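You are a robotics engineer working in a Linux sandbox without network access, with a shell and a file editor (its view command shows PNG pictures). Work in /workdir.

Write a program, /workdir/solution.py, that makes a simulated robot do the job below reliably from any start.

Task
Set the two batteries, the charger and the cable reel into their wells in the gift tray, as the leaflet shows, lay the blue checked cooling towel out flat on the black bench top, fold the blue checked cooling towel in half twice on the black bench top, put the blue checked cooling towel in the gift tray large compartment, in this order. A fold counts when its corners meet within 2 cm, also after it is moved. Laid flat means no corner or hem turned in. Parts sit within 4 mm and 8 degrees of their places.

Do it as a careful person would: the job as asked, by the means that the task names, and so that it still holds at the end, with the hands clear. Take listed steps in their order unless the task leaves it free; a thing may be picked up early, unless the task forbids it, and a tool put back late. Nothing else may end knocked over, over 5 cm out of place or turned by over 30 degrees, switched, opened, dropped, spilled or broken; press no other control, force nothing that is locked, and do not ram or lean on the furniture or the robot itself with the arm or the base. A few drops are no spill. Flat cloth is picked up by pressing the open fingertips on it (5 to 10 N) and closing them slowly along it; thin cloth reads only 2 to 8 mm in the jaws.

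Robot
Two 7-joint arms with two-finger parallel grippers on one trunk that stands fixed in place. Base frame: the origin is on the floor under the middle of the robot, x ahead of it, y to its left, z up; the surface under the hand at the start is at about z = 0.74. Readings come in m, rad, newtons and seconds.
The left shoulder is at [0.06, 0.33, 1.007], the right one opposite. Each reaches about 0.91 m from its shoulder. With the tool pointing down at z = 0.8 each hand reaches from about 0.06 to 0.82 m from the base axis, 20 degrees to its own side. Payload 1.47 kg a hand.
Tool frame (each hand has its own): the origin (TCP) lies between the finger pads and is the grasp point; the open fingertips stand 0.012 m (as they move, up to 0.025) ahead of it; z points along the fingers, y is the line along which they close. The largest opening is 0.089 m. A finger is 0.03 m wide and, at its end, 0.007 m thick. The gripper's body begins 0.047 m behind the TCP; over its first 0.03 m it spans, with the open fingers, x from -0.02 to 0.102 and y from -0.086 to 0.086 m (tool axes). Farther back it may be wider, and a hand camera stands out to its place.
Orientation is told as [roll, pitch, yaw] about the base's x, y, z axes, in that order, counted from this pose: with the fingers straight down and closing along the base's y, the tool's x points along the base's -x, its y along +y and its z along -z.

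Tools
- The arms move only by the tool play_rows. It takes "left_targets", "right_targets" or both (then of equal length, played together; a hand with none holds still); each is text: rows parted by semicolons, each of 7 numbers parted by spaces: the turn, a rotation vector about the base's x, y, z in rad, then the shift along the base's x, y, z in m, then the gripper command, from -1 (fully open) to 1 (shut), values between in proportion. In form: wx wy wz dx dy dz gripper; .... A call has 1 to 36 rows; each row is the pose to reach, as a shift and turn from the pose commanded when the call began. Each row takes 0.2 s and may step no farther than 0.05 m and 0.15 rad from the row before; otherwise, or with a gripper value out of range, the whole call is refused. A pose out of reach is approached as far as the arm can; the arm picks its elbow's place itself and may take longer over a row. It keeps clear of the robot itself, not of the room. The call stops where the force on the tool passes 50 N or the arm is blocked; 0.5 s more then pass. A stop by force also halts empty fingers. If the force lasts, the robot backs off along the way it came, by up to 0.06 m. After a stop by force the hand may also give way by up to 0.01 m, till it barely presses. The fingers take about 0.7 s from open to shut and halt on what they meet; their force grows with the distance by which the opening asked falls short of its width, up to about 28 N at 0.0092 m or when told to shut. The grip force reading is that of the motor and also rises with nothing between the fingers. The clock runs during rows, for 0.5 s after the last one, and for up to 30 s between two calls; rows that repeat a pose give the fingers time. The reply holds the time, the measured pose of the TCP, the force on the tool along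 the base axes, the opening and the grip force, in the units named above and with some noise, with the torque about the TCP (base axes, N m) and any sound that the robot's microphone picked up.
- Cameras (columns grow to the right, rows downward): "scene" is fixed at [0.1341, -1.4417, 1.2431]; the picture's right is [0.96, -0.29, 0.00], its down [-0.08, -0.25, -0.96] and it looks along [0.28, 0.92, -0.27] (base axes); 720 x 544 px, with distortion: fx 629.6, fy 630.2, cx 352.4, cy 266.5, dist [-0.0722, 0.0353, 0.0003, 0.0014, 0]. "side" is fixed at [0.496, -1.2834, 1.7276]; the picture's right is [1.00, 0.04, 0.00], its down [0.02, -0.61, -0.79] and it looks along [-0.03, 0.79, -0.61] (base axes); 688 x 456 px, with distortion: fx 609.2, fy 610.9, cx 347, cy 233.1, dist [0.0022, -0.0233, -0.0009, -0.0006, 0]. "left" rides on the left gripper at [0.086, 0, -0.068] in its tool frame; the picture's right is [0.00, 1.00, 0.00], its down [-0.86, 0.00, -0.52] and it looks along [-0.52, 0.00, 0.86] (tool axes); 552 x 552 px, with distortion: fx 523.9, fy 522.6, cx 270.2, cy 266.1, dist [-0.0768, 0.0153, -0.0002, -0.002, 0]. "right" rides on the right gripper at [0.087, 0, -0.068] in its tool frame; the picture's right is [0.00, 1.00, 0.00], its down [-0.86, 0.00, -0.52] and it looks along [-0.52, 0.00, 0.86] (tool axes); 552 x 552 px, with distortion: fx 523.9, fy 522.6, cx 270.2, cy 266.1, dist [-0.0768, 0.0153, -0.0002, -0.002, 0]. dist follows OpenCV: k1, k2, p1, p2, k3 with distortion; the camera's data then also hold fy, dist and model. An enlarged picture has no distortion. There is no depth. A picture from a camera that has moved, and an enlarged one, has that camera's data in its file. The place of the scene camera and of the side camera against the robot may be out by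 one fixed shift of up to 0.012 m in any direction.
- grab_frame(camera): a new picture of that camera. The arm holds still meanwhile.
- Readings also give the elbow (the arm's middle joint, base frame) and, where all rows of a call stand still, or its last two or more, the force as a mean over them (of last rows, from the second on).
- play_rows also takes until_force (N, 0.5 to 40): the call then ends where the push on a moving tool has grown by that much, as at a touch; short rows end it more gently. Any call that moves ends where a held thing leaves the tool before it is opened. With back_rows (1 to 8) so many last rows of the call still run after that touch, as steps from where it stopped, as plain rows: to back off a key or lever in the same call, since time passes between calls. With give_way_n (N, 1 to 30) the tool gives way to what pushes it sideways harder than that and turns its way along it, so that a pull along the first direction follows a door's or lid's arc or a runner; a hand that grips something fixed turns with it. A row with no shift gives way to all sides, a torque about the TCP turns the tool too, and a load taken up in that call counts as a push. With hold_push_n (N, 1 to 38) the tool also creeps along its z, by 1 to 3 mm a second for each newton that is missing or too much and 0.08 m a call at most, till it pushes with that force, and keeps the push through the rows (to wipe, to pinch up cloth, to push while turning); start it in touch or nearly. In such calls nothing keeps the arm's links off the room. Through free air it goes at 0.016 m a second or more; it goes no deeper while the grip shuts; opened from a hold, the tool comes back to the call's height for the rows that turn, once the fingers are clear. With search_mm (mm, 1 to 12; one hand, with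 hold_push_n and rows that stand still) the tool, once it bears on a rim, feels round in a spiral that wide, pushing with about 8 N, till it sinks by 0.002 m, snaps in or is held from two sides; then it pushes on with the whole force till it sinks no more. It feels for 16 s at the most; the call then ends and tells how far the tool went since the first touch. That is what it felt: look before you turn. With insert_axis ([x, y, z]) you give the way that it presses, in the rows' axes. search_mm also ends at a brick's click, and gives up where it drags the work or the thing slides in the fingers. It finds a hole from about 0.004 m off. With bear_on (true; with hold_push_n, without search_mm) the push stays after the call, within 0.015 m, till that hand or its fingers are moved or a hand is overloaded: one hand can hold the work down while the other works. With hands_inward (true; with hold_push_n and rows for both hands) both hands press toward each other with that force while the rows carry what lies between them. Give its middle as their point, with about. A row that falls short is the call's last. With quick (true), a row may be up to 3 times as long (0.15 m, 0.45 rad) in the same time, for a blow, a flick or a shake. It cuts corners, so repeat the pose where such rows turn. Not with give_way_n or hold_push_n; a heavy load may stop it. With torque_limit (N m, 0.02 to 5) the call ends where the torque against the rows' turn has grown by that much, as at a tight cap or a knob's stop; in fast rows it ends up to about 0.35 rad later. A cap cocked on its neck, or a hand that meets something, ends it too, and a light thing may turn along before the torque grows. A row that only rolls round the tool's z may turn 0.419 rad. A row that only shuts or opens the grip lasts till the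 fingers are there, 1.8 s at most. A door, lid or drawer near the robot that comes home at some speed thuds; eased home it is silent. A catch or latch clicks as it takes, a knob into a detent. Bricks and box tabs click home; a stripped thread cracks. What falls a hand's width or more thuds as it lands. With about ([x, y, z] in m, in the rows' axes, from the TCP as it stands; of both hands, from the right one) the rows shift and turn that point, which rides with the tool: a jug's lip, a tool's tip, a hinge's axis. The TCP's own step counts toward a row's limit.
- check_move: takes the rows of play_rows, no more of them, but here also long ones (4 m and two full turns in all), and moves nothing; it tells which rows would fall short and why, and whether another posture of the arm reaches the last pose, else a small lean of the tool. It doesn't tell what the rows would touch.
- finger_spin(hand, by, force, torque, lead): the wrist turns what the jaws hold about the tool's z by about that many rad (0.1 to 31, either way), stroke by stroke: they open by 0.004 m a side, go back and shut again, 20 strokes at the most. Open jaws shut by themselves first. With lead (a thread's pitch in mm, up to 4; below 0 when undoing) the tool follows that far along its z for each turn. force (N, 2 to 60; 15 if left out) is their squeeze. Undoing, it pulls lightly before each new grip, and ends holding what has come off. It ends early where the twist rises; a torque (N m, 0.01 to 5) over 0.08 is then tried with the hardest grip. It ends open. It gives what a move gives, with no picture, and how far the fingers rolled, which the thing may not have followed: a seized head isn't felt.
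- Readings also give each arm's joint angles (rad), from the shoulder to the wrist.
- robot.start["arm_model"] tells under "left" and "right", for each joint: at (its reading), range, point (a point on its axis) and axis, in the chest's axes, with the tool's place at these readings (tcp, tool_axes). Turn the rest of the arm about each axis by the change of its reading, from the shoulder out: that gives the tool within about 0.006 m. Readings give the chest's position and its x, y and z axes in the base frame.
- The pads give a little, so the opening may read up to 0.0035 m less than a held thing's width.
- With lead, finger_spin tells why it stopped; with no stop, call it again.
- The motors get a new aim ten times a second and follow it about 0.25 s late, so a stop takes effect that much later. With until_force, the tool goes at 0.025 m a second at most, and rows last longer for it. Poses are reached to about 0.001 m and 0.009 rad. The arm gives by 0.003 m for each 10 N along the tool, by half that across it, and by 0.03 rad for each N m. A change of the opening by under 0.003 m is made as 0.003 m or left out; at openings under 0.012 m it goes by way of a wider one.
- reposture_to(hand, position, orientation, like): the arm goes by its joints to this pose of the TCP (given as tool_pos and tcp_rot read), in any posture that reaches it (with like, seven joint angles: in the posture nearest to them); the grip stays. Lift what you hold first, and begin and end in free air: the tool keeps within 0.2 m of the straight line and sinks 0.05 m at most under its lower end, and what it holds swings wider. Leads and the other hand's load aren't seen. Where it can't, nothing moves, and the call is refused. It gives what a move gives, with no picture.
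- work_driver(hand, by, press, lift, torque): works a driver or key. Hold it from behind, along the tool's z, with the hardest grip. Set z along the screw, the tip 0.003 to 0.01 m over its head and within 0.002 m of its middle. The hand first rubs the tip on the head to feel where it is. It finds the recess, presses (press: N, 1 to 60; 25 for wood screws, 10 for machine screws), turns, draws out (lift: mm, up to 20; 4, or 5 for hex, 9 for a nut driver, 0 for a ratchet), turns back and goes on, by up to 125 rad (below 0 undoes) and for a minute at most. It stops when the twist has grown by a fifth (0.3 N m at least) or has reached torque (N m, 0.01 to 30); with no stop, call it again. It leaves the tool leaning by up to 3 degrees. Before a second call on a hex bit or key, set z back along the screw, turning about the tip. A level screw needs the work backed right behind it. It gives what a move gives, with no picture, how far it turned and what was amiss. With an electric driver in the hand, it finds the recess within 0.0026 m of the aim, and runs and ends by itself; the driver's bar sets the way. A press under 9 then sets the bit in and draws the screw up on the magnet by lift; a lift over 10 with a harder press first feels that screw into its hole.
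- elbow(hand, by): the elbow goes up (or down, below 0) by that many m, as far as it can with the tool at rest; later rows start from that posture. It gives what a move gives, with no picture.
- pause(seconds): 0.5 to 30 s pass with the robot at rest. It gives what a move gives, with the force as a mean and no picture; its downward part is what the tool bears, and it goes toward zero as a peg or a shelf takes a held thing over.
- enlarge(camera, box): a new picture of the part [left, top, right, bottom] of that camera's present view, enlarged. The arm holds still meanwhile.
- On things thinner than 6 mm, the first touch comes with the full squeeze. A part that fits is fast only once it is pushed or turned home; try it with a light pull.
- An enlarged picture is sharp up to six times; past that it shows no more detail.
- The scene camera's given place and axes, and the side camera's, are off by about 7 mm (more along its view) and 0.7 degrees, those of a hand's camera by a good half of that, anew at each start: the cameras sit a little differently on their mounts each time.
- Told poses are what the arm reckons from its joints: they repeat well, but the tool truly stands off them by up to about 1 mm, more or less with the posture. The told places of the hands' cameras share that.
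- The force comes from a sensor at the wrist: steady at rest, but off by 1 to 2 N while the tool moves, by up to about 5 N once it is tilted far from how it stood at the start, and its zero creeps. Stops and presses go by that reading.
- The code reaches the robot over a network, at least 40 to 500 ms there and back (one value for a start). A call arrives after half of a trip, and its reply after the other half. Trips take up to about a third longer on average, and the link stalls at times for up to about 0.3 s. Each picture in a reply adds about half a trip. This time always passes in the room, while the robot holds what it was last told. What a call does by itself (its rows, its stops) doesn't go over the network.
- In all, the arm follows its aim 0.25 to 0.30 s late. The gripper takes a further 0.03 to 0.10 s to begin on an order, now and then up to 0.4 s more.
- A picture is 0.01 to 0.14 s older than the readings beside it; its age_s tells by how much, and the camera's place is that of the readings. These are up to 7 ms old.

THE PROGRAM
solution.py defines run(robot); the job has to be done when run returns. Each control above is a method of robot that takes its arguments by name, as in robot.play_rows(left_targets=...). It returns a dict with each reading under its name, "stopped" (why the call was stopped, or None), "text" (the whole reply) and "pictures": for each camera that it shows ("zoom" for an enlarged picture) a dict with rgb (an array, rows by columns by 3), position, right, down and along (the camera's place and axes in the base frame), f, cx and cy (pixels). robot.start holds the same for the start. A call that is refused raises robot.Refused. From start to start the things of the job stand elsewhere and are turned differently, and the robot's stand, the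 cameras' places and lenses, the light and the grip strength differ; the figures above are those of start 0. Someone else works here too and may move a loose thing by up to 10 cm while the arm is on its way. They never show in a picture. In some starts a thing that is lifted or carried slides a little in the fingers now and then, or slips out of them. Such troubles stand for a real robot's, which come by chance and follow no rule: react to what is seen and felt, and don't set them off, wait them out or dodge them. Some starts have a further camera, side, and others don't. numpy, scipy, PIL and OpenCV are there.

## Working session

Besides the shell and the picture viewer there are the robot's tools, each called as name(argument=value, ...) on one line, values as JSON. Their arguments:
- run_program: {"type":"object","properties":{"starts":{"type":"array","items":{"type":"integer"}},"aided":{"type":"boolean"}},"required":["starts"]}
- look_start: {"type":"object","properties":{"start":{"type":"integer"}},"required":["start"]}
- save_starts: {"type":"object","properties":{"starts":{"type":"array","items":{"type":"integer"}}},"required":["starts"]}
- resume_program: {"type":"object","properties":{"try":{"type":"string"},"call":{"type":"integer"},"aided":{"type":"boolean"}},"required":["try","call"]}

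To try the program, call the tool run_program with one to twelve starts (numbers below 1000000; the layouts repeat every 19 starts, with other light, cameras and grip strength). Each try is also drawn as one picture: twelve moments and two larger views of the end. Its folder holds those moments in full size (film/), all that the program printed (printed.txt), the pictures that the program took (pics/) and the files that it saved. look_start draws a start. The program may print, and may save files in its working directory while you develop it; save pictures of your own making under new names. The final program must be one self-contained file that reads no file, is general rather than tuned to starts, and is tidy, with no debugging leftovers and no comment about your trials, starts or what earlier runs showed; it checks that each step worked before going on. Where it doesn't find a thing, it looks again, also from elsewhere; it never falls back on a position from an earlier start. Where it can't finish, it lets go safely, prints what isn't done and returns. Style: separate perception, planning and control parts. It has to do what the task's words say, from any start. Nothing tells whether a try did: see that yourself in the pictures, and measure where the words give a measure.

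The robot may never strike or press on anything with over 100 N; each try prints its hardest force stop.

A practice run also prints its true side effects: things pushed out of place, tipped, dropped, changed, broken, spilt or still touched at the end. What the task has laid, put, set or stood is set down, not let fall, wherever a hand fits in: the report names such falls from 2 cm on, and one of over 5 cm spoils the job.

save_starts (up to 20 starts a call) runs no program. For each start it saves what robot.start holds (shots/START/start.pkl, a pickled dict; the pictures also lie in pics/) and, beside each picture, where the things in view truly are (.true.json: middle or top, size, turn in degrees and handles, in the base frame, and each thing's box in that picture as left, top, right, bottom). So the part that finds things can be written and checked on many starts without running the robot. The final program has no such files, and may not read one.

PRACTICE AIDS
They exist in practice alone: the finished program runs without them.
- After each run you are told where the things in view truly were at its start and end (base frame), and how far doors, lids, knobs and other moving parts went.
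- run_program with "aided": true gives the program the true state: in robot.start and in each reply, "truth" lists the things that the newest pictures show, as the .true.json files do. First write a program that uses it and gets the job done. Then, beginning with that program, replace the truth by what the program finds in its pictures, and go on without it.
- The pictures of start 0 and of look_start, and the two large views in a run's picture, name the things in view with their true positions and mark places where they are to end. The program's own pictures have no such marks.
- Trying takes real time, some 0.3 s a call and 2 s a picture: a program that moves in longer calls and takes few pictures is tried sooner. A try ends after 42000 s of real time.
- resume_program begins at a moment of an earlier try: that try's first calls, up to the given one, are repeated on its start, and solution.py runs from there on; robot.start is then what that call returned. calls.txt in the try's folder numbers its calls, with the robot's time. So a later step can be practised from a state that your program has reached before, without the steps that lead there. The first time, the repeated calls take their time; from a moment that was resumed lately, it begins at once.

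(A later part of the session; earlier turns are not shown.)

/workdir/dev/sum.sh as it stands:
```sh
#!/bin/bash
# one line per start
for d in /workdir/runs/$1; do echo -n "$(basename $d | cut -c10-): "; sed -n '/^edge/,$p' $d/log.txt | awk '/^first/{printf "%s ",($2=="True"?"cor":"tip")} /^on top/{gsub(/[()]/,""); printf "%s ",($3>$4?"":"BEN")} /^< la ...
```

```bash
cd /workdir/dev; cat mk.sh; cat mkf.py; cat x5.py; ./sum.sh '097_*'; python3 t26.py '097_*'
```

```text
#!/bin/bash
cd /workdir/dev; cat a_head.py b_see.py b_tray.py $(ls b_cloth.py 2>/dev/null) c_plan.py $(ls c_cloth.py 2>/dev/null) d_ctl.py e_parts.py $(ls e_cloth.py 2>/dev/null) dbg2.py "$@" > ../solution.py; python3 -m py_compile ../solution.py
"""mkf.py [OUT]: the final file = dev parts without their debug statements"""
import re, sys
s = ''.join(open('/workdir/dev/%s.py' % f).read() for f in 'a_head b_see b_tray b_cloth c_plan c_cloth d_ctl e_parts e_cloth'.split())
s = re.sub(r'\n +(note|check_held)\(.*', '', s)
assert not re.search(r'\b(note|_D|mm|towel_truth|true_part|peek|stage)\(|_D\.', s)
open(sys.argv[1] if len(sys.argv) > 1 else '/workdir/solution.py', 'w').write(s)
_run = run
_ci = ClothHandler.__init__
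def _init(s, b):
    _ci(s, b); note('edge', s.area.edge, s.area.middle, 'call', _D.calls); _D.area = s.area
    pickle.dump((b.tray.centre, b.tray.yaw, b.eyes.mount, s.area.edge), open('state.pkl', 'wb'))
ClothHandler.__init__ = _init
trace(ClothHandler, 'shake_out'); trace(Folder, 'put_in_tray', 'fold_twice')
FORCE = True
def force(name):
    f = getattr(Folder, name); n = [0]
    def g(s):
        r = f(s); n[0] += 1
        if n[0] == 1 and not _D.again: note('FORCED', name, r); return False
        return r
    setattr(Folder, name, g)
_D.again = False
_so = ClothHandler.shake_out
def _shake(s):
    _D.again = _D.again or _D.folded; return _so(s)
ClothHandler.shake_out = _shake
_D.folded = False
_fi = Folder.__init__
def _finit(s, *a):
    _D.again = _D.folded; _D.folded = True; _fi(s, *a)
Folder.__init__ = _finit
def run(robot):
    import os, re
    m = re.search(r'start(\d+)', os.getcwd())
    if FORCE: force('put_in_tray' if not m or int(m[1]) % 3 else 'fold_twice')
    pickle.dump({a: b for a, b in robot.start.items() if a not in ('pictures', 'truth', 'text')}, open('record.pkl', 'wb'))
    try: _run(Counting(robot))
    except Exception:
        import traceback; note('CRASH', traceback.format_exc()); print('CRASH')
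    note('END', _D.arms.reading['clock'], time.time() - T0)
100: 27 cor tri BEN 57 cor tri LAY 99 99 F1 51 50 F2 L2.5 lb L3.6 lb L3.6 25 25 25 fe1.0 TOW S16 True FORCED-True | SHAKE 34 cor tri BEN 57 cor tri LAY 99 99 LAY 100 100 LAY 101 101 LAY 101 100 F1 49 49 F2 L8.0 25 25 26 25 25 25 | 25 SHAKE 38 cor tri 56 cor tri LAY 99 100 LAY 101 101 F1 50 50 F2 L7.2 26 25 26 25 fe0.6 TOW S19 True t8787
101: 32 cor LAY 75 cor tri LAY 100 F1 51 50 F2 L9.6 26 26 25 fe1.3 TOW False FORCED-False | SHAKE 29 cor tri 26 cor tri BEN 50 cor tri 53 LAY 76 LAY 100 F1 slip 68 | 69 69 LAY 100 slip 22 cor tri 44 cor REF tri BEN 56 LAY 49 cor tri 57 tip 44 cor tri BEN 41 tip 44 LAY 96 96 LAY 98 LAY 99 100 F1 51 50 F2 L6.4 26 25 25 fe1.5 TOW S20 True t11003
102: 27 cor BEN tri LAY 99 99 F1 49 49 50 FORCED-False | 51 SHAKE 27 cor tri BEN 58 cor tri 48 cor tri 57 LAY 75 cor tri 57 cor tri BEN 49 tip 39 tip 41 cor LAY 80 cor slip 50 cor tri 50 cor tri 37 tip 42 LAY 79 cor slip 44 cor tri 49 tip 40 tip 44 cor tri BEN 55 cor tri BEN t7544
91: 19 cor tri 51 cor tri LAY 98 99 F1 50 50 F2 L9.1 25 24 24 fe1.7 TOW S10 True FORCED-True | SHAKE 28 cor tri 47 cor tri 60 cor tri LAY 99 99 F1 50 50 F2 L10.1 25 24 24 fe1.2 TOW S9 True t6131
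92: 27 tip 46 tip 47 tip 51 cor tri LAY 97 99 F1 50 50 F2 L4.0 25 25 fe-0.2 | 26 SHAKE 27 tip 37 cor tri 49 cor tri LAY 99 100 F1 50 50 F2 L6.1 25 25 25 fe1.5 TOW S19 False | SHAKE 25 cor tri 54 cor tri BEN 57 cor tri LAY 97 98 LAY 98 98 LAY 100 100 F1 50 50 F2 L4.0 25 25 25 fe1.1 TOW S19 True t9003
93: 26 cor tri 56 LAY 92 LAY 100 100 LAY 100 100 F1 50 50 F2 L4.4 25 25 25 fe0.9 FORCED-True | 25 SHAKE 31 cor tri BEN 52 LAY 99 F1 50 50 F2 L5.3 26 25 25 fe1.3 TOW S18 True t5122
94: 31 tip 46 tip 50 cor tri LAY 98 98 LAY 100 100 F1 50 50 F2 L3.1 lb L4.4 26 25 26 25 25 fe0.8 TOW S19 True FORCED-True | SHAKE 32 cor tri 52 cor BEN tri BEN 58 cor tri BEN 61 LAY 100 100 LAY 98 98 F1 slip 48 48 F2 L6.5 24 | 24 SHAKE 26 tip 28 tip 45 cor tri LAY 98 LAY 97 LAY 97 LAY 98 LAY 98 98 98 F1 49 49 47 46 | 47 SHAKE 29 cor tri LAY 59 LAY 98 97 F1 48 48 49 49 49 | 49 SHAKE 32 cor tri 59 LAY 98 98 LAY 98 LAY t11092
95: 29 cor tri LAY 99 99 LAY 98 99 F1 50 50 F2 L4.3 25 25 fe0.4 TOW S37 True FORCED-True | SHAKE 32 tip 39 tip 33 cor tri BEN 58 cor tri LAY 98 99 F1 50 50 50 F2 L4.8 26 25 25 fe0.9 TOW S20 False | SHAKE 26 cor tri BEN 58 LAY 53 cor tri 54 tip 45 cor tri 57 cor tri BEN 56 LAY 99 98 F1 49 49 F2 L6.4 26 25 fe0.8 TOW S13 True t8762
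96: 23 tip 23 tip 37 cor tri LAY 99 99 F1 50 50 50 F2 L6.8 26 25 25 fe1.0 FORCED-True | 25 SHAKE 28 cor tri 61 cor tri LAY 99 100 F1 slip 62 | 63 62 cor BEN tri LAY 68 LAY 97 LAY 94 95 95 LAY 100 100 F1 49 49 F2 L5.2 26 25 25 fe1.1 TOW S15 True t7213
97: 29 cor tri LAY 100 100 slip 36 cor BEN tri 45 cor tri 56 cor tri LAY 99 99 F1 50 50 F2 L4.8 25 24 24 fe1.3 TOW S10 True FORCED-True | SHAKE 27 cor LAY 38 cor tri BEN 42 LAY 99 F1 50 50 F2 L2.7 lb L4.0 lb L10.7 lb L12.4 lb 48 | 47 SHAKE 24 tip 29 cor tri BEN 57 tip 31 tip slip 34 tip 37 tip slip 43 cor slip 23 cor tri 57 cor tri LAY 98 98 LAY 100 100 F1 50 50 F2 L6.3 25 24 fe0.9 TOW S24 False | SHAKE 30 cor LAY tri 41 cor tri BEN t11033
98: 28 cor BEN tri LAY 100 100 F1 50 50 F2 L3.2 lb L11.9 30 | 30 SHAKE 26 tip 34 cor tri LAY 87 slip 88 LAY 99 99 100 LAY 100 100 F1 slip 80 | 81 81 LAY 99 96 slip 23 tip 39 tip 47 cor tri 56 cor tri 45 cor tri 55 cor REF tri 57 cor REF tri 56 cor tri 51 cor tri 57 cor tri LAY 97 LAY 90 LAY 97 LAY 96 LAY 96 LAY 97 LAY 95 LAY 95 LAY t9800
99: 30 cor tri LAY 100 100 F1 50 50 F2 L3.2 lb L4.4 26 24 25 24 fe0.8 FORCED-True | 25 SHAKE 33 cor tri BEN 58 tip 58 cor tri LAY 96 97 LAY 100 LAY 99 99 99 F1 50 50 F2 L4.4 25 25 24 fe0.8 TOW S22 True t5228
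== 097_start100
 flat z [ 5  0 15  0] idx 3 2
  63 half     3  -5  1 |   -2   5 17 |   -6   3  0 |    0  -2  0 |
  64 half     2  -4  0 |    4   0 14 |    0   4  1 |    0  -1  0 |
  68 quart    2  -5  0 |   -1   5 11 |    8   0 11 |    1  34 21 | S44
  69 quart    1  -6  0 |   -3   3  6 |    4  -3  7 |   -8   6 15 | S21
  70 quart    1  -6  0 |   -2   3  8 |    6  -3  8 |    1   2 16 | S18
  74 tray     0   0  4 |    7  -2 14 |   -3  -9 12 |    6  -5 21 | S19
  78 tray     0   0  4 |    6  -3 14 |   -4  -9 11 |    3  -6 18 | S16
  80 other
 flat z [ 3  9 14  0] idx 2 3
 107 half    -2  -1  3 |    3  12 10 |  -12   3  3 |    0  -4  0 |
 108 half     0  -1  3 |   10   8  4 |  -14   6  2 |    0  -4  0 |
 111 quart    0  -1  3 |   10   5  2 |    1  13 19 |   18  27 20 | S37
 112 quart    0  -1  3 |    6   0  3 |   -2   9 14 |   -1  16 22 | S26
 113 quart   -1  -1  0 |    4  -2  1 |  -12  -4  3 |  -14  -5 19 | S26
 114 quart    0  -1  2 |    5  -2  3 |    0   3 14 |   11  -2 22 | S23
 115 quart   -1  -1  2 |    1   3  3 |   -5   3 17 |   24   0 19 | S30
 116 quart    0  -1  2 |    1   3  3 |   -5   3 16 |   24   1 19 | S29
 117 quart    0  -1  2 |    1   3  3 |   -5   3 16 |   27   2 19 | S32
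 119 other
 flat z [ 3  9 13  0] idx 2 3
 138 half    -6  -4  3 |    5   7 11 |   -6   3 12 |    1   1  0 |
 139 half    -6  -3  3 |    3   2  4 |   -8   8  3 |    4  -2  0 |
 142 quart   -6  -2  2 |    3   5  2 |   -6  11 17 |    4  22 18 | S31
 143 quart   -6  -2  3 |   -3   1  4 |   -7   7 12 |   -4   9 17 | S18
 144 quart   -6  -2  0 |   -5   0  1 |  -21  -2  4 |  -21  -7 12 | S21
 145 quart   -6  -2  2 |   -5   0  3 |   -8   4 12 |   -1  -2 17 | S16
 149 tray     0   0  6 |    0  -3  7 |    2  -2 19 |   -3  -8 24 | S20
 153 tray     0   0  6 |    0  -3  7 |    2  -2 18 |   -3  -8 23 | S19
== 097_start101
 flat z [0 0 2 0] idx 0 1
  62 half     4  -1  0 |   11  12 10 |   -2  -1  0 |    4   4  0 |
  63 half     4  -1  0 |    8   6 10 |    1   0  3 |    5   4  0 |
  66 quart    4  -1  0 |    7   6 10 |    2  13  7 |   22  60 31 | S71
  67 quart    4  -1  0 |    6   4  8 |    1  12  7 |   -4  26 20 | S35
  68 quart    5  -2  0 |    7   1  7 |    6   3  8 |   11   3 18 | S20
  72 tray     0   0 19 |    1  -7 20 |   -8 -38  8 |   -5 -42 21 | S42
  75 half   123 281  0 |   98 260 10 |  225-134  4 |  229-140 18 |
  80 half   284  83 16 |  299  86 25 |  243-177 20 |  244-177 28 |
  85 other
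 flat z [0 0 4 3] idx 2 3
  99 other
 flat z [ 0 11  9  0] idx 0 1
 148 half    -5   0  0 |    7  13 13 |   15  -4  3 |    2   1  0 |
 149 half    -5   0  0 |   -1   5 11 |    5   2  4 |    1   2  0 |
 152 quart   -5   0  0 |    0   4 11 |    0   7 12 |   -6  22 15 | S27
 153 quart   -5   0  0 |   -2   3  9 |   -1   6  8 |  -10  15 14 | S21
 154 quart   -5   0  0 |   -3   2  7 |   -2   5  8 |   -4   6 17 | S18
 158 tray     0   0  4 |    0  -7 10 |    7  -8 12 |   15   2 17 | S20
 159 tray     0   0  4 |    0  -7 10 |    7  -8 12 |   15   2 17 | S20
== 097_start102
 flat z [ 0 12  8  1] idx 1 0
  50 half     5  -3  1 |    5   9  9 |   -1 -11  0 |    5  -3  1 |
  51 half     5  -3  0 |   -8  10  0 |    7  -7  2 |    5  -3  1 |
  52 half     3  -4  0 |  -43 -18  0 |  -22 -32  0 |   13  -5  1 |
  53 half     3  -4  0 |  -43 -18  0 |  -22 -32  0 |   13  -5  1 |
  55 other
== 097_start91
 flat z [ 0  3  2 11] idx 3 2
  49 half    -2  -1  0 |  -12   3  0 |   -1  -8 12 |   -2   0  3 |
  50 half     1  -1  0 |   -2   1  0 |    1  -3 12 |   -1   0  5 |
  53 quart    1  -1  0 |   -2   1  0 |    7   3  4 |   17  15 13 | S27
  54 quart    1  -1  0 |   -3   1  1 |    4   0  2 |   -3   6  6 | S10
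  55 quart    1  -1  0 |   -2   1  1 |    6  -1  2 |    5   2  5 | S8
  59 tray     0   0  4 |    2   0  6 |    0  -8  7 |    4  -6 11 | S10
  60 tray     0   0  4 |    2   0  6 |    0  -8  7 |    4  -6 11 | S10
  62 other
 flat z [ 0 13  1 10] idx 3 2
  82 half     5   1  0 |    3   9  1 |    3  -2 13 |   -4   1  5 |
  83 half     6   0  0 |    8   2  2 |    3   1 12 |   -1   0  5 |
  86 quart    6   0  0 |    9   3  2 |   12   6  4 |    7  15  9 | S18
  87 quart    6   0  0 |    8   2  2 |    8   5  3 |    4  10  6 | S12
  88 quart    6   0  0 |   10   1  2 |   12   3  3 |   11   5  7 | S10
  92 tray     0   0  4 |    1  -5  6 |    0  -6  7 |    5  -3 11 | S9
  93 tray     0   0  4 |    1  -5  6 |    0  -6  7 |    5  -3 11 | S9
== 097_start92
 flat z [ 0  2 27  3] idx 3 2
  69 half    -2  -2  0 |    4   2 14 |   11 -16 11 |    1  -3  1 |
  70 half    -2  -2  0 |   -3   0  4 |    7  -8 11 |    1  -3  1 |
  73 quart   -2  -2  0 |   -3   1  1 |   17  31 30 |    8  58  9 | S61
  74 quart   -2  -2  0 |   -3   1  1 |    8 -11  0 |   -2  -1  7 | S16
  75 quart   -2  -2  0 |   -3   0  1 |    7 -11  0 |   -1  -2  7 | S15
  77 half     8 187  2 |   60 164  1 |  197-288  0 |  197-283 16 |
  80 other
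 flat z [0 9 7 9] idx 3 2
  95 half     3  -3  0 |   -1   5  1 |    4 -10 11 |    0  -3  2 |
  96 half     3  -3  0 |    2   3  1 |    7  -5 12 |    0  -3  5 |
  99 quart    3  -3  0 |    2   3  2 |    7   3  3 |    1  13 14 | S21
 100 quart    3  -3  0 |    2   3  2 |    4   2  3 |   -2   8  5 | S13
 101 quart    3  -3  0 |    2   3  2 |    9   0  2 |    6   3  9 | S11
 105 tray     0   0  4 |    9  -4  6 |    6 -12  6 |   16  -6 11 | S18
 107 tray     0   0  4 |    9  -4  6 |    6 -12  6 |   17  -6 11 | S19
 109 other
 flat z [ 0  9 16  0] idx 0 1
 137 half    -3  -5  0 |    6   6 12 |   -4  -8  7 |    3  -3  0 |
 138 half    -2  -5  0 |    6   2  4 |   -1  -8  3 |    3  -3  0 |
 141 quart   -3  -5  0 |    4   2  2 |    4  -2 16 |   17  11 20 | S32
 142 quart   -3  -5  0 |   -1  -4  2 |    0  -2 10 |   -4   0 18 | S19
 143 quart   -3  -5  0 |   -1  -3  2 |    4  -4 10 |    5  -5 16 | S18
 147 tray     0   0  4 |    3  -1  8 |    2 -11 13 |    2 -12 19 | S19
 148 tray     0   0  4 |    3  -1  8 |    2 -11 13 |    2 -12 19 | S19
== 097_start93
 flat z [ 0 18 16  0] idx 1 0
  65 half     2   0  0 |   -8   7  0 |   -6   1  0 |    3  -1  0 |
  66 half     6   0  0 |    4   2  1 |    1   1  0 |    5  -1  0 |
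  69 quart    6   0  0 |    2   4  1 |   13   7 15 |   13  17 18 | S26
  70 quart    6   0  0 |    2   4  1 |   11   5 13 |    7   7 13 | S15
  71 quart    6   0  0 |    2   4  1 |   11   4 12 |    8   6 13 | S14
  72 quart    6   0  0 |    2   4  1 |   11   4 12 |    8   5 12 | S14
  74 other
 flat z [1 8 9 0] idx 1 0
  85 half     1   1  0 |    1   7  4 |    1   2  1 |   -4  -2  0 |
  86 half     2   1  0 |    6   4  2 |    1   1  1 |   -5  -2  0 |
  89 quart    2   1  0 |    6   3  2 |   11  11 14 |   -3  33 24 | S40
  90 quart    2   1  0 |    6   3  2 |    9   9 11 |    1  13 14 | S18
  91 quart    2   1  0 |    6   3  2 |    8   9 11 |    5   9 14 | S16
  95 tray     0   0  4 |    0  -7  6 |    6 -10 16 |   10  -7 18 | S19
  97 tray     0   0  4 |   -1  -7  6 |    5 -10 16 |    8  -7 18 | S18
== 097_start94
 flat z [0 8 0 0] idx 0 1
  85 half     1  -4  0 |    5   8 13 |    1  -6 10 |   -2   2  0 |
  86 half     1  -3  0 |    3   0  8 |    1  -3  9 |   -1   2  0 |
  89 quart    1  -3  0 |    2   2  6 |   10   3 12 |    2  22 18 | S31
  90 quart    1  -3  0 |    1   1  1 |    6   2  7 |   -4  13 15 | S22
  91 quart    1  -3  0 |   -2   0  0 |   -1  -7  2 |  -11  -8  9 | S16
  92 quart    1  -3  0 |   -1   0  0 |    1  -8  5 |   15  -9 17 | S25
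  93 quart    1  -3  0 |   -1   1  0 |    1  -7  5 |    6   1 17 | S18
  97 tray     0   0  4 |    2  -2  6 |   -3  -3 11 |    4  -5 21 | S18
  99 tray     0   0  4 |    2  -1  6 |   -3  -3 11 |    4  -3 22 | S19
 102 other
 flat z [ 7 11  9  2] idx 1 0
 128 half     1  -4  6 |   18  10  2 |    4  -1  3 |    1  -1  1 |
 129 half     4  -5  3 |   31  -1  2 |    6  -2  3 |    1  -1  1 |
 132 quart    4  -5  2 |   27   1  1 |    5  45 35 |   -5  43 37 | S64
 133 quart    4  -5  2 |   27   1  1 |    5  45 35 |   -5  43 37 | S64
 136 half    60 230  1 |  119 282 13 |  209-259  0 |  229-286 18 |
 139 other
 flat z [ 4 15 15 10] idx 3 2
 165 half    -1  -6  4 |   -1  -1  5 |  -12  -4 17 |   -1  -1  8 |
 166 half     3  -5  3 |    2   0  4 |  -21   5 14 |   -3   2  5 |
 167 other
 flat z [3 8 9 6] idx 1 0
 185 half     1  -6  0 |    8  -5  3 |   -1  -8  2 |    4  -5  4 |
 186 half     1  -5  0 |   23  -3  2 |    1  -8  2 |    5  -5  3 |
 187 half     1  -5  0 |   31 -11  0 |    1  -8  2 |    5  -5  3 |
 188 half     0  -4  0 |   28 -11  0 |    0 -12  1 |    5  -5  3 |
 189 half     0  -5  0 |   28 -10  0 |    4 -10  3 |    6  -4  4 |
 190 half     0  -4  0 |   31 -11  0 |    4 -11  2 |    6  -4  4 |
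 192 other
== 097_start95
 flat z [ 4 15  3  0] idx 0 1
  50 half    -1  -6  0 |   -2   2  7 |    3 -12  7 |   -2   1  0 |
  51 half     3  -7  0 |    5  -4  6 |    2  -4  8 |   -2   1  0 |
  54 quart    3  -7  0 |    3  -1  5 |   10  -1  5 |   13   5 17 | S23
  55 quart    3  -7  0 |    3  -1  5 |    9  -1  5 |    5   1 15 | S17
  59 tray     0   0  6 |    4  -4 11 |   12 -34  8 |   16 -31 18 | S37
  60 tray     0   0  6 |    4  -4 11 |   12 -34  8 |   16 -31 18 | S37
  62 other
 flat z [ 0  1 12  8] idx 2 3
  83 half    -1   2  0 |   14  18 11 |   -3   3 11 |    0   6  4 |
  84 half    -1   2  0 |   13   7 12 |    1   7 10 |    3   6  2 |
  85 half    -1   2  0 |    6   9 11 |    1   7 10 |    3   6  2 |
  88 quart   -1   2  0 |    5   8  9 |   12   7  7 |   15  18 16 | S28
  89 quart   -1   2  0 |    3   6  6 |   10   6  6 |    6  12 11 | S16
  90 quart   -1   2  0 |    3   6  6 |   10   6  6 |    1  10 11 | S14
  94 tray     0   0  4 |    5  -6 13 |    8 -16  8 |   13 -12 14 | S20
  96 tray     0   0  4 |    5  -6 13 |    8 -16  8 |   13 -12 14 | S20
  98 other
 flat z [ 7  5  7 11] idx 1 0
 130 half    -5  -4  7 |   -5  -8 10 |    0  -3 10 |   -1  -3  8 |
 131 half    -2  -2  4 |   -1  -9  5 |    3  -3  8 |   -1  -3  9 |
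 134 quart   -2  -5  4 |   -1 -11  6 |    9  -5 13 |    4   1 15 | S16
 135 quart   -3  -6  3 |   -2 -11  5 |    7  -6 11 |    0  -6 12 | S13
 139 tray     0   0 10 |   -2  -3 10 |    1 -11 16 |    4  -4 15 | S13
 141 tray     0   0  9 |   -2  -3  9 |    2 -11 16 |    4  -3 15 | S13
== 097_start96
 flat z [ 9 18 10  3] idx 1 0
  50 half    -2  -1  9 |    2   2  2 |    3  -4  2 |   -3   1  1 |
  51 half    -3  -2  8 |    5  -6  4 |    1  -5  3 |   -3   1  1 |
  52 half    -4  -2  7 |   -1  -5  7 |    1  -5  3 |   -3   1  1 |
  55 quart   -4  -3  7 |   -1  -4  6 |   -4   4  6 |  -11   9 14 | S18
  56 quart   -6  -4  4 |   -1  -5  4 |   -7   3  5 |  -12   3  6 | S14
  57 quart   -6  -4  4 |    0  -5  3 |   -2  -1  7 |   -4  -4  8 | S6
  58 quart   -6  -4  3 |    0  -5  3 |   -2  -1  6 |   -4  -4  8 | S6
  60 other
 flat z [12 10  9  6] idx 2 3
  75 other
 flat z [ 6 14  9  0] idx 1 0
  98 half    -2  -3  4 |   -1   4  4 |    2   5  3 |    0   0  0 |
  99 half     3  -4  3 |    5  -3  4 |    4   6  3 |    0   1  0 |
 102 quart    3  -4  4 |    1   1  4 |   11   2 12 |    5  29 21 | S37
 103 quart    2  -5  5 |    0   1  4 |   10   0  9 |    1   6 13 | S14
 104 quart    3  -4  5 |    0   1  5 |   10   0  9 |    4   2 13 | S11
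 108 tray     0   0  9 |    2   0  9 |    1 -13 15 |    7  -9 16 | S14
 110 tray     0   0  8 |    2   0  9 |    2 -12 16 |    7  -9 17 | S15
== 097_start97
 flat z [ 7 13  1  7] idx 3 2
  63 half    -1  -5  6 |   -3   6  7 |   -2  -2  5 |   -1   0  4 |
  64 half     0  -6  4 |    2  -3  7 |    1   1  3 |   -1   0  2 |
  67 quart   -1  -6  2 |    1  -1  6 |    1  -4  9 |   -3   5  9 | S13
  68 quart   -1  -7  0 |    1  -1  4 |    1  -4  9 |   -6   2  8 | S13
  69 quart   -1  -7  0 |    1  -2  4 |    1  -4  8 |   -3  -2  9 | S10
  73 tray     0   0  5 |    4  -3 10 |    0  -2 13 |    5   0 14 | S10
  74 tray     0   0  5 |    4  -3 10 |    0  -2 13 |    5   0 14 | S10
  76 other
 flat z [7 9 0 4] idx 0 1
  91 half     3  -3  1 |    4   8 14 |   -4  -5 10 |   -3   1  5 |
  92 half     2  -3  0 |    0   0  9 |   -4   3  8 |   -4   0  6 |
  97 half     2   7  0 |   -1  13  9 |   16   2  4 |   40 -26  0 |
  98 half     2   7  0 |   -1  13  9 |   16   2  4 |   40 -26  0 |
 100 quart   94 111  0 |  150 191 48 |  134 184 14 |  141 210  1 | S110
 103 other
 flat z [0 9 4 6] idx 0 1
 139 half    -1   5  0 |   -6   7  1 |    3  -8 13 |    1   3  6 |
 140 half     1   4  0 |    2   2  0 |    2  -2  8 |    1   3  6 |
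 143 quart    1   4  0 |    2   1  0 |    5   3  7 |   52  69 26 | S88
 144 quart    1   4  0 |    1   0  0 |    2   3  4 |    0   1  5 | S6
 148 tray     0   0  4 |    1  -2  6 |    7 -19  8 |    7 -22 10 | S24
 149 tray     0   0  4 |    1  -2  6 |    7 -19  8 |    7 -22 10 | S24
 152 half   102 283  4 |   69 261  0 |  251-144  3 |  258-146  6 |
 157 other
== 097_start98
 flat z [10 10  9  1] idx 1 0
  44 half    -6  -8  5 |  -13  -1  3 |    4  -4  1 |    6  -2  1 |
  45 half    -1  -9  3 |   -4  -8  4 |    6  -3  1 |    9  -2  0 |
  48 other
 flat z [ 0  7 13  2] idx 2 3
  75 other
== 097_start99
 flat z [ 6 13  9  1] idx 1 0
  44 half     2  -2  6 |   -6   3  4 |    5  -4  2 |    2  -2  1 |
  45 half     3  -3  5 |   -4  -1  3 |    7  -1  1 |    2  -2  1 |
  48 quart    4  -2  7 |   -6   2  5 |   11   3 13 |   15  15  8 | S25
  49 quart    2  -4  6 |   -6   2  3 |    8   0 10 |    6   3 10 | S16
  50 quart    2  -4  5 |   -6   2  3 |    7   0  9 |   -5   5  8 | S14
  51 quart    2  -4  5 |   -6   2  3 |    7  -2  8 |   -1  -1 10 | S14
  52 quart    2  -4  5 |   -7   2  3 |    7  -2  7 |   -1  -1  9 | S15
  54 other
 flat z [ 0 19  8  0] idx 2 3
  79 half    -2  -5  0 |   -3   4  2 |    0  -6  9 |    0   0  0 |
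  80 half    -2  -5  0 |    1   0  2 |    3   1  5 |   -1   0  0 |
  83 quart   -3  -5  0 |    0   3  2 |    8   2 10 |    5  19 16 | S30
  84 quart   -3  -5  0 |   -1   3  2 |    6   1  8 |   -3  12 13 | S21
  85 quart   -3  -5  0 |   -1   3  2 |    6   1  8 |   -1   5 14 | S17
  89 tray     0   0  4 |    5  -4  6 |    3 -16 14 |   10 -12 19 | S22
  91 tray     0   0  4 |    5  -3  6 |    5 -15 13 |   11 -11 19 | S22
```

```bash
cd /workdir/dev; wc -l a_head.py b_see.py b_tray.py b_cloth.py c_plan.py c_cloth.py d_ctl.py e_parts.py e_cloth.py dbg2.py; cat e_cloth.py | head -420
```

```text
   125 a_head.py
   226 b_see.py
   166 b_tray.py
   309 b_cloth.py
   132 c_plan.py
   269 c_cloth.py
   143 d_ctl.py
   310 e_parts.py
   583 e_cloth.py
   126 dbg2.py
  2389 total


# ---------------------------------------------------------------- the job: handling cloth

class Slipped(Exception):
    """The towel is not where the hands expect it."""


class ClothHandler:
    """Sees, pinches, carries and releases the towel."""

    def __init__(self, bench):
        self.bench, self.arms, self.eyes = bench, bench.arms, bench.eyes
        self.area = WorkArea(bench.find_edge(), bench.tray)
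        self.last_seen = self.area.centre + [0.1, 0.15]
        self.facing = {}

    def sheet(self, view, z=CLOTH_Z):
        return Sheet(view, functools.partial(self.area.shows_bench, view), z)

    def view_from_above(self, hand, xy, distance):
        target = at_height(xy, BENCH_Z)
        yaws = SIDE[hand] * math.pi * np.array([0.5, 1.5, 1.0])
        poses = [viewpoint(hand, target, distance, yaw, self.bench.tray, tilt=0.45) for yaw in yaws]
        pose = next(filter(None, poses), None)
        if pose:
            self.arms.approach({hand: pose})
        return self.eyes.look(hand)

    def survey(self, distance=0.52, z=CLOTH_Z):
        """The whole towel as seen from above; it is searched for where it is not in its last place."""
        shifts = itertools.product((0.0, 0.25), (0.0, 0.3, -0.3))
        for xy in [self.last_seen] + [self.area.centre + shift for shift in shifts]:
            for _ in range(3):
                sheet = self.sheet(self.view_from_above(self.free_hand_for(xy), xy, distance), z)
                if sheet.area < 0.003:
                    break
                aim, xy = xy, (sheet.outline.min(axis=0) + sheet.outline.max(axis=0)) / 2
                if np.linalg.norm(xy - aim) < 0.05:
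                    break
            if sheet.area > 0.003:
                self.last_seen = xy
                return sheet
        raise Unfinished("the towel was not found")

    def free_hand_for(self, xy):
        """The hand that is nearer to a place, after the other has made room."""
        hand, other = HANDS if xy[1] > -0.09 else HANDS[::-1]
        self.bench.park(other)
        return hand

    def hover_over(self, grips, spots, yaws):
        """Brings open hands over spots on the towel's edge and returns these as seen from there."""
        self.arms.approach({hand: grips[hand].start(hand, spot, yaws[hand]).shifted(0.075 * UP).but(opening=FULL_OPENING)
                            for hand, spot in spots.items()})
        seen = {}
        for hand, spot in spots.items():
            sheet = self.sheet(self.eyes.look(hand))
            if not len(sheet.outline) or np.linalg.norm(sheet.outline - spot.p, axis=1).min() > 0.022 + spot.blunt:
                raise Slipped
            seen[hand] = sheet.corner_near(spot)
            note("hover", hand, _D.n - 1, spot.p, (seen[hand].p - spot.p) * 1000, seen[hand].blunt * 1000, seen[hand].score)
        return seen

    def press_on(self, hand, grip, spot, yaw):
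        """Sets the open fingertips down and tips the hand until both fingers bear. Returns the grip as it then is."""
        arms, start = self.arms, grip.start(hand, spot, yaw)
        arms.move({hand: start.shifted(0.02 * UP)}, step=0.02, settle=2)
        unloaded = arms.load(hand)
        arms.move({hand: start}, step=0.01)
        for _ in range(7):
            arms.move({hand: grip.pose(hand, spot, yaw, grip.opening, tips_of(arms.pose[hand])[2])}, settle=3, hold_push_n=grip.push)
            lever = bearing_point(arms.load(hand) - unloaded, arms.pose[hand]) @ spot.inward
            note("  touch", grip.thick * 1000, tips_of(arms.pose[hand])[2] * 1000, (arms.load(hand) - unloaded)[2], lever * 1000)
            if -0.05 < lever < 0.012 or grip.thick > 0.006:
                break
            grip = grip.levelled(lever)
        return grip

    def take(self, grip, spots, yaws):
        """Pinches the towel at spots on its edge, as much deeper as a tip is missing there. Returns the poses at the pinch."""
        poses = {}
        for hand, spot in self.hover_over(dict.fromkeys(spots, grip), spots, yaws).items():
            spot = replace(spot, p=spot.p + max(spot.blunt - 0.008, 0.0) * spot.inward)
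            _, poses[hand] = self.pinch_by_any(hand, [grip, grip.deeper()], spot, yaws[hand])
        return poses

    def pinch(self, hand, grip, spot, yaw):
        """Pinches the towel and lifts it a little. Returns the hand's pose at the pinch."""
        arms = self.arms
        grip = self.press_on(hand, grip, spot, yaw)
        arms.move({hand: grip.closing(hand, spot, yaw, tips_of(arms.pose[hand])[2])}, hold_push_n=grip.push)
        arms.move({hand: arms.pose[hand].shifted(0.002 * UP)})
        arms.move({hand: arms.pose[hand].but(opening=0.0)})
        note("pinched", arms.opening(hand) * 1000)
        pinched = arms.pose[hand]
        if arms.opening(hand) < grip.least:
            arms.move({hand: grip.start(hand, spot, yaw)}, jaw=0.012)
            raise Slipped
        self.carry({hand: tip_pose(hand, tips_of(pinched)[:2] + grip.slack * spot.inward, 0.02, pinched.yaw)})
        self.facing[hand] = yaw - angle_of(spot.inward)
        return pinched

    def pinch_by_any(self, hand, grips, spot, yaw):
        """Tries some grips in turn. Returns the one that holds and the pose at the pinch."""
        for grip in grips:
            with contextlib.suppress(Slipped):
                return grip, self.pinch(hand, grip, spot, yaw)
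        raise Slipped

    def yaw_for(self, hand, inner):
        """The yaw that has a hand's inner finger on the given side."""
        return wrap(inner + self.facing[hand], middle_yaw(hand, self.area.centre))

    def holds(self, hand):
        return self.arms.pose[hand].opening == 0 and self.arms.opening(hand) > 0.0004

    def carry(self, paths, step=0.03, **options):
        """Moves hands that hold the towel, and sees that they still do."""
        stopped = self.arms.move(paths, step=step, **options)
        if stopped or not all(map(self.holds, paths)):
            note("slipped", *[self.arms.opening(hand) * 1000 for hand in paths])
            raise Slipped

    def release(self, *hands, opening=0.05):
        arms = self.arms
        arms.move({hand: arms.pose[hand].but(opening=opening) for hand in hands}, jaw=0.012)
        arms.move({hand: arms.pose[hand].at_z(max(arms.pose[hand].p[2], 0.85)) for hand in hands})

    def put_down(self):
        """Lays whatever the hands still hold down in the work area and lets it go."""
        arms, area = self.arms, self.area
        holding = list(filter(self.holds, HANDS))
        for hand in set(HANDS) - set(holding[:1]):
            self.release(hand)
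            self.bench.park(hand)
        for hand in holding[:1]:
            now = arms.pose[hand]
            line = laying_line(area.centre - [0.06, 0.0], area.centre + [0.14, 0.0], 0.2)
            stations = [(now.p[:2], HANGING), (line[0][0], HANGING), *line]
            arms.move({hand: [tip_pose(hand, xy, max(height, 0.03), now.yaw) for xy, height in stations]}, step=0.03)
            self.release(hand)
            self.last_seen = area.centre

    def let_go(self):
        """Lowers what the hands still hold to just above the bench or the tray, and releases it there."""
        for hand in (hand for hand in HANDS if self.arms.pose[hand].opening == 0):
            pose = self.arms.pose[hand]
            if self.holds(hand):
                self.arms.move({hand: pose.at_z(min(pose.p[2], 0.81 if self.area.tray.covers(pose.p, 0.05) else 0.785))})
            self.release(hand)

    def shake_out(self):
        """Hangs the towel from a pleat in its top layer, which undoes its folds, and lays it in the work area."""
        for _ in range(4):
            view = self.view_from_above(self.free_hand_for(self.last_seen), self.last_seen, 0.45)
            cloth = blue_cloth(view, self.area.tray)
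            hand, spot = pleat_spot(cloth, self.area.tray) if len(cloth) > 500 else (None, None)
            if hand is None:
                return
            yaw = jaw_yaw(hand, spot)
            self.bench.park(HANDS[hand == "left"])
            self.arms.approach({hand: PLEAT_GRIP.start(hand, spot, yaw).shifted(0.08 * UP)})
            try:
                self.pinch(hand, PLEAT_GRIP, spot, yaw)
                return self.put_down()
            except Slipped:
                self.let_go()

    def brush(self, hand, start, end):
        """Passes the fingers just over the folded towel to turn a hem back out. They stand apart, as shut ones snag it."""
        arms, yaw = self.arms, jaw_yaw(hand, Corner(end, unit(start - end)))
        first, last = (tip_pose(hand, xy, 0.007, yaw, opening=0.016) for xy in (start, end))
        arms.approach({hand: first.shifted(0.035 * UP)})
        arms.move({hand: first}, step=0.012)
        arms.move({hand: last}, step=0.005, until_force=5)
        arms.move({hand: arms.pose[hand].at_z(0.84)})

    def feel_thickness(self, hand, corner, depths):
        """How high the cloth lies under a light press, at some depths inside a corner."""
        arms, yaw, heights = self.arms, jaw_yaw(hand, corner), []
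        spots = [tip_pose(hand, corner.p + depth * corner.inward, 0.007, yaw) for depth in depths]
        self.bench.park(HANDS[hand == "left"])
        arms.approach({hand: spots[0].shifted(0.03 * UP)})
        for spot in spots:
            arms.move({hand: [arms.pose[hand].at_z(spot.p[2] + 0.02), spot.shifted(0.02 * UP), spot]}, step=0.012, settle=2)
            arms.move({hand: spot}, settle=8, hold_push_n=4)
            heights.append(tips_of(arms.pose[hand])[2])
        arms.move({hand: arms.pose[hand].at_z(0.84)})
        note("feel", np.array(heights) * 1000)
        return np.array(heights)

    def slide(self, hand, path):
        """Presses lightly at the first of some poses and slides through the others."""
        arms = self.arms
        arms.approach({hand: path[0].shifted(0.04 * UP)})
        arms.move({hand: path[0]}, step=0.01, settle=2)
        arms.move({hand: path[0]}, settle=6, hold_push_n=2.5)
        arms.move({hand: [pose.at_z(arms.pose[hand].p[2]) for pose in path]}, settle=1, hold_push_n=2.5)
        arms.move({hand: arms.pose[hand].at_z(0.84)})

    def smooth(self, corners, layers):
        """Slides the top layer at some corners, given by hand with their shifts, and turns their tips back out."""
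        def paths(heights):
            return {hand: smoothing_path(hand, *corners[hand], heights[hand]) for hand in corners}

        arms, push = self.arms, SMOOTHING_GRIP.push
        for hand in set(HANDS) - set(corners):
            self.bench.park(hand)
        starts = {hand: path[0] for hand, path in paths(dict.fromkeys(corners, 0.004 + 0.0015 * layers)).items()}
        if not arms.approach({hand: pose.shifted(0.03 * UP) for hand, pose in starts.items()}):
            return
        arms.move(starts, step=0.01, settle=2)
        arms.move(starts, settle=4, hold_push_n=push)
        note("  press", *[(tips_of(arms.pose[h])[2] * 1000, arms.force(h)) for h in corners])
        arms.move(paths({hand: tips_of(arms.pose[hand])[2] for hand in corners}), settle=1, hold_push_n=push)
        note("  slid", *[(tips_of(arms.pose[h])[2] * 1000, arms.force(h)) for h in corners])
        arms.move({hand: arms.pose[hand].at_z(0.84) for hand in corners})


# ---------------------------------------------------------------- the job: laying the towel out flat

class Spreader:
    """Gets two corners of a long edge into the hands and lays the towel out from them."""

    def __init__(self, cloth):
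        self.cloth, self.arms, self.area = cloth, cloth.arms, cloth.area
        self.shunned = []

    def lay_flat(self, anew=False):
        """Returns the towel as seen once it lies flat in the work area. With `anew` it is laid out at least once."""
        before, idle = None, 0
        for lap in range(20):
            sheet, flat = (self.cloth.survey(), False) if anew and not lap else self.smooth_out()
            if flat:
                return sheet
            idle = idle + 1 if before and sheet.lies_as(before) else 0
            corners, before = idle < 2 and near_corners(sheet, self.area), sheet
            try:
                if corners:
                    self.turn_over(corners)
                elif idle == 3:
                    self.cloth.shake_out()
                else:
                    self.untangle(sheet)
            except Slipped:
                self.cloth.put_down()
        raise Unfinished("the towel does not lie flat")

    def smooth_out(self):
        """Turns the corners of a towel that lies open back out. Returns it as then seen, and whether it lies flat."""
        for lap in range(3):
            sheet = self.cloth.survey()
            shape = sheet.shape
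            if not shape or not shape.is_like(FLAT, 0.03) or np.linalg.norm(shape.middle - self.area.centre) > 0.05:
                break
            near, far = shape.corners[::3], shape.corners[1:3]
            if any(corner.blunt > (0.0095 if lap else 0.0135) for corner in near):  # it is tucked under
                break
            doubtful = [corner for corner in (far if lap else shape.corners) if corner.blunt > (0.008, 0.0105, 0.0135)[lap]]
            if not doubtful or lap == 2:
                return sheet, not doubtful and shape.is_like(FLAT)
            for corner in doubtful:
                self.cloth.smooth({"left" if corner.p[1] > shape.middle[1] else "right": (corner, np.zeros(2))}, layers=1)
        return sheet, False

    def draw_taut(self, xy, inner):
        """Lifts the towel clear in both hands and draws them apart. Returns their distance and their yaws."""
        arms, cloth, height = self.arms, self.cloth, TOWEL_SHORT + 0.05
        apart = (arms.pose["left"].p - arms.pose["right"].p)[:2]
        span = min(np.linalg.norm(apart) - 0.02, 0.42)
        yaws = {hand: cloth.yaw_for(hand, inner[hand]) for hand in HANDS}
        closer = at_height(unit(apart) * 0.012, 0.0)
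        cloth.carry({hand: within_reach(hand, arms.pose[hand].at_z(0.92).shifted(-SIDE[hand] * closer)) for hand in HANDS})
        cloth.carry(side_by_side(xy, height, span - 0.025, yaws), settle=2)
        slack = arms.force("right")[1] - arms.force("left")[1]
        while span < HANGING:
            cloth.carry(side_by_side(xy, height, span, yaws), settle=2)
            note("  span", span, arms.force("right")[1] - arms.force("left")[1] - slack)
            if arms.force("right")[1] - arms.force("left")[1] - slack > 1.0:
                break
            span += 0.008
        return span - 0.008, yaws

    def lay_out(self):
        """Lays the towel down from the corners in both hands. False, with both held, if they are no neighbours."""
        area, cloth = self.area, self.cloth
        span, yaws = self.draw_taut((area.near + 0.07, area.middle), {"left": math.pi / 4, "right": -math.pi / 4})
        if span > 0.39:
            return False
        line = laying_line(np.array([area.near - 0.045, area.middle]), np.array([area.far - 0.02, area.middle]), 0.275)
        cloth.carry(as_paths([side_by_side(xy, height, span, yaws) for xy, height in line]))
        cloth.release(*HANDS)
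        cloth.last_seen = area.centre
        return True

    def turn_over(self, corners):
        """Takes the near corners and lays the towel out anew, face down, with these at the far side."""
        self.cloth.take(CORNER_GRIP, corners, {hand: leading_yaw(hand, corner) for hand, corner in corners.items()})
        if not self.lay_out():
            raise Slipped

    def lay_triangle(self):
        """Lays the towel down folded along the diagonal that the hands hold, which shows its other two corners.

        False if what they hold is too short to be the diagonal."""
        area, y = self.area, max(self.area.right + 0.29, 0.05)
        span, yaws = self.draw_taut((area.near + 0.07, y), {"left": -math.pi / 2, "right": math.pi / 2})
        line = laying_line(np.array([area.near, y]), np.array([area.near + 0.27, y]), 0.23)
        self.cloth.carry(as_paths([side_by_side(xy, max(height, 0.012), span, yaws) for xy, height in line]))
        self.cloth.last_seen = np.array([area.near + 0.17, y])
        return span > 0.34

    def untangle(self, sheet):
        """Hangs the towel from one corner, which shows another. With no corner to be seen, any tip will do."""
        cloth, area = self.cloth, self.area
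        shunned, self.shunned = self.shunned, []
        corners = [c for c in sheet.corners if c.score > 1.0 and can_pinch("left", c, area.tray)]
        corner = min(corners, key=lambda c: any(np.linalg.norm(c.p - p) < 0.07 for p in shunned), default=None)
        middle = sheet.outline.mean(axis=0)
        tips = sorted(sheet.outline[::10], key=lambda p: -np.linalg.norm(p - middle))
        first = corner or next((tip for tip in map(sheet.tip_at, tips) if can_pinch("left", tip, area.tray)), None)
        if first is None or not sheet.sure.all() and area.tray.covers(sheet.outline, 0.02).any():
            return cloth.shake_out()
        cloth.bench.park("right")
        note("first", bool(corner))
        cloth.take(CORNER_GRIP, {"left": first}, {"left": leading_yaw("left", first)})
        self.trail()
        if corner:
            self.take_second_corner()
        else:
            cloth.release("left")

    def trail(self):
        """Hangs the towel from the left hand and lays it down lengthwise, its far end toward the right hand."""
        now, area, yaw = self.arms.pose["left"], self.area, self.cloth.yaw_for("left", -math.pi / 2)
        start = np.array([area.near + 0.17, max(area.right + 0.08, -0.12)])
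        line = laying_line(start, start + [0.0, HANGING], HANGING - 0.04)
        self.cloth.carry({"left": [tip_pose("left", now.p[:2], 0.2, now.yaw), tip_pose("left", (start[0], now.p[1]), 0.45, yaw)]
                          + [tip_pose("left", xy, max(height, 0.02), yaw) for xy, height in line]})
        self.cloth.last_seen = start + [0.0, HANGING / 2]

    def take_second_corner(self):
        """With one corner in the left hand, the right takes its neighbour on a long edge, if need be by way of the diagonal."""
        cloth, arms, diagonal = self.cloth, self.arms, []
        for lap in range(2):
            held = arms.pose["left"].p[:2]
            sheet = cloth.sheet(cloth.view_from_above("right", (self.area.near + 0.14, held[1] - 0.31), 0.46))
            if not len(sheet.outline):
                raise Slipped
            note("second", _D.n - 1, [(c.score, np.linalg.norm(c.p - held)) for c in sheet.corners if c.score > 0.3], *(towel_truth() or []))
            neighbour = next((c for c in sheet.corners if c.score > 0.6 and 0.325 < np.linalg.norm(c.p - held) < 0.39
                              and c.inward @ heading(angle_of(held - c.p) - math.pi / 4) > 0.9
                              and can_pinch("right", c, self.area.tray)), None)
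            if neighbour and lies_on_top(sheet, neighbour):
                cloth.take(CORNER_GRIP, {"right": neighbour}, {"right": leading_yaw("right", neighbour)})
                if self.lay_out():
                    return
            elif lap:  # a neighbour lifted from beneath would hook the upper half over the held edge
                self.shunned = diagonal + ([neighbour.p] if neighbour else [])
                break
            else:
                tip = sheet.tip_farthest_from(held)
                cloth.take(CORNER_GRIP, {"right": tip}, {"right": jaw_yaw("right", tip)})
            long_enough = self.lay_triangle()
            diagonal = [tips_of(arms.pose[hand])[:2] for hand in HANDS]
            cloth.release("right")
            if not long_enough:
                break
        cloth.release("left")


# ---------------------------------------------------------------- the job: folding and packing the towel

class Folder:
    """Folds the flat towel twice and puts it in the tray."""

    def __init__(self, cloth, flat):
        self.cloth, self.arms, self.area = cloth, cloth.arms, cloth.area
        self.sheet, self.phases = flat, flat.corner_phases()

    def lies_like(self, size, slack):
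        return bool(self.sheet.shape) and self.sheet.shape.is_like(size, slack)

    def fold_twice(self):
        """Whether the towel has come to lie folded twice with its corners together."""
        for fold, unfolded in ((self.fold_lengthwise, FLAT), (self.fold_across, HALF)):
            for _ in range(2):
                note("==", fold.__name__, "call", _D.calls)
                if fold():
                    break
                if not self.lies_like(unfolded, 0.016):
                    return False
            else:
                return False
        return True

    def fold_lengthwise(self):
        """Takes the far corners onto the near ones."""
        cloth, sheet = self.cloth, self.sheet
        near_right, far_right, far_left, near_left = map(sheet.corner_by_check, sheet.shape.corners, self.phases)
        spots, targets = {"left": far_left, "right": far_right}, {"left": near_left, "right": near_right}
        turns = {hand: -SIDE[hand] * math.pi / 2 for hand in HANDS}
        yaws = {hand: jaw_yaw(hand, spots[hand], turns[hand]) for hand in HANDS}
        try:
            seen = cloth.hover_over(dict.fromkeys(HANDS, CORNER_GRIP), spots, yaws)
            arcs = {}
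            for hand, target in targets.items():
                spot = replace(spots[hand], p=seen[hand].p)
                grip, start = cloth.pinch_by_any(hand, far_corner_grips(hand, seen[hand]), spot, yaws[hand])
                goal = mirrored(spot.p + (grip.depth - 0.005) * spot.inward, spots[hand], target)
                arcs[hand] = fold_arc(hand, start, goal, turns[hand], -0.45 * target.inward, 0.1, 0.012)
            cloth.carry(arcs, step=0.02)
            cloth.release(*HANDS, opening=0.04)
            cloth.last_seen = (sheet.shape.middle + sheet.shape.middle_of("near").p) / 2
        except Slipped:
            cloth.let_go()
        return self.align(HALF, [near_left, near_right])

    def fold_across(self):
```

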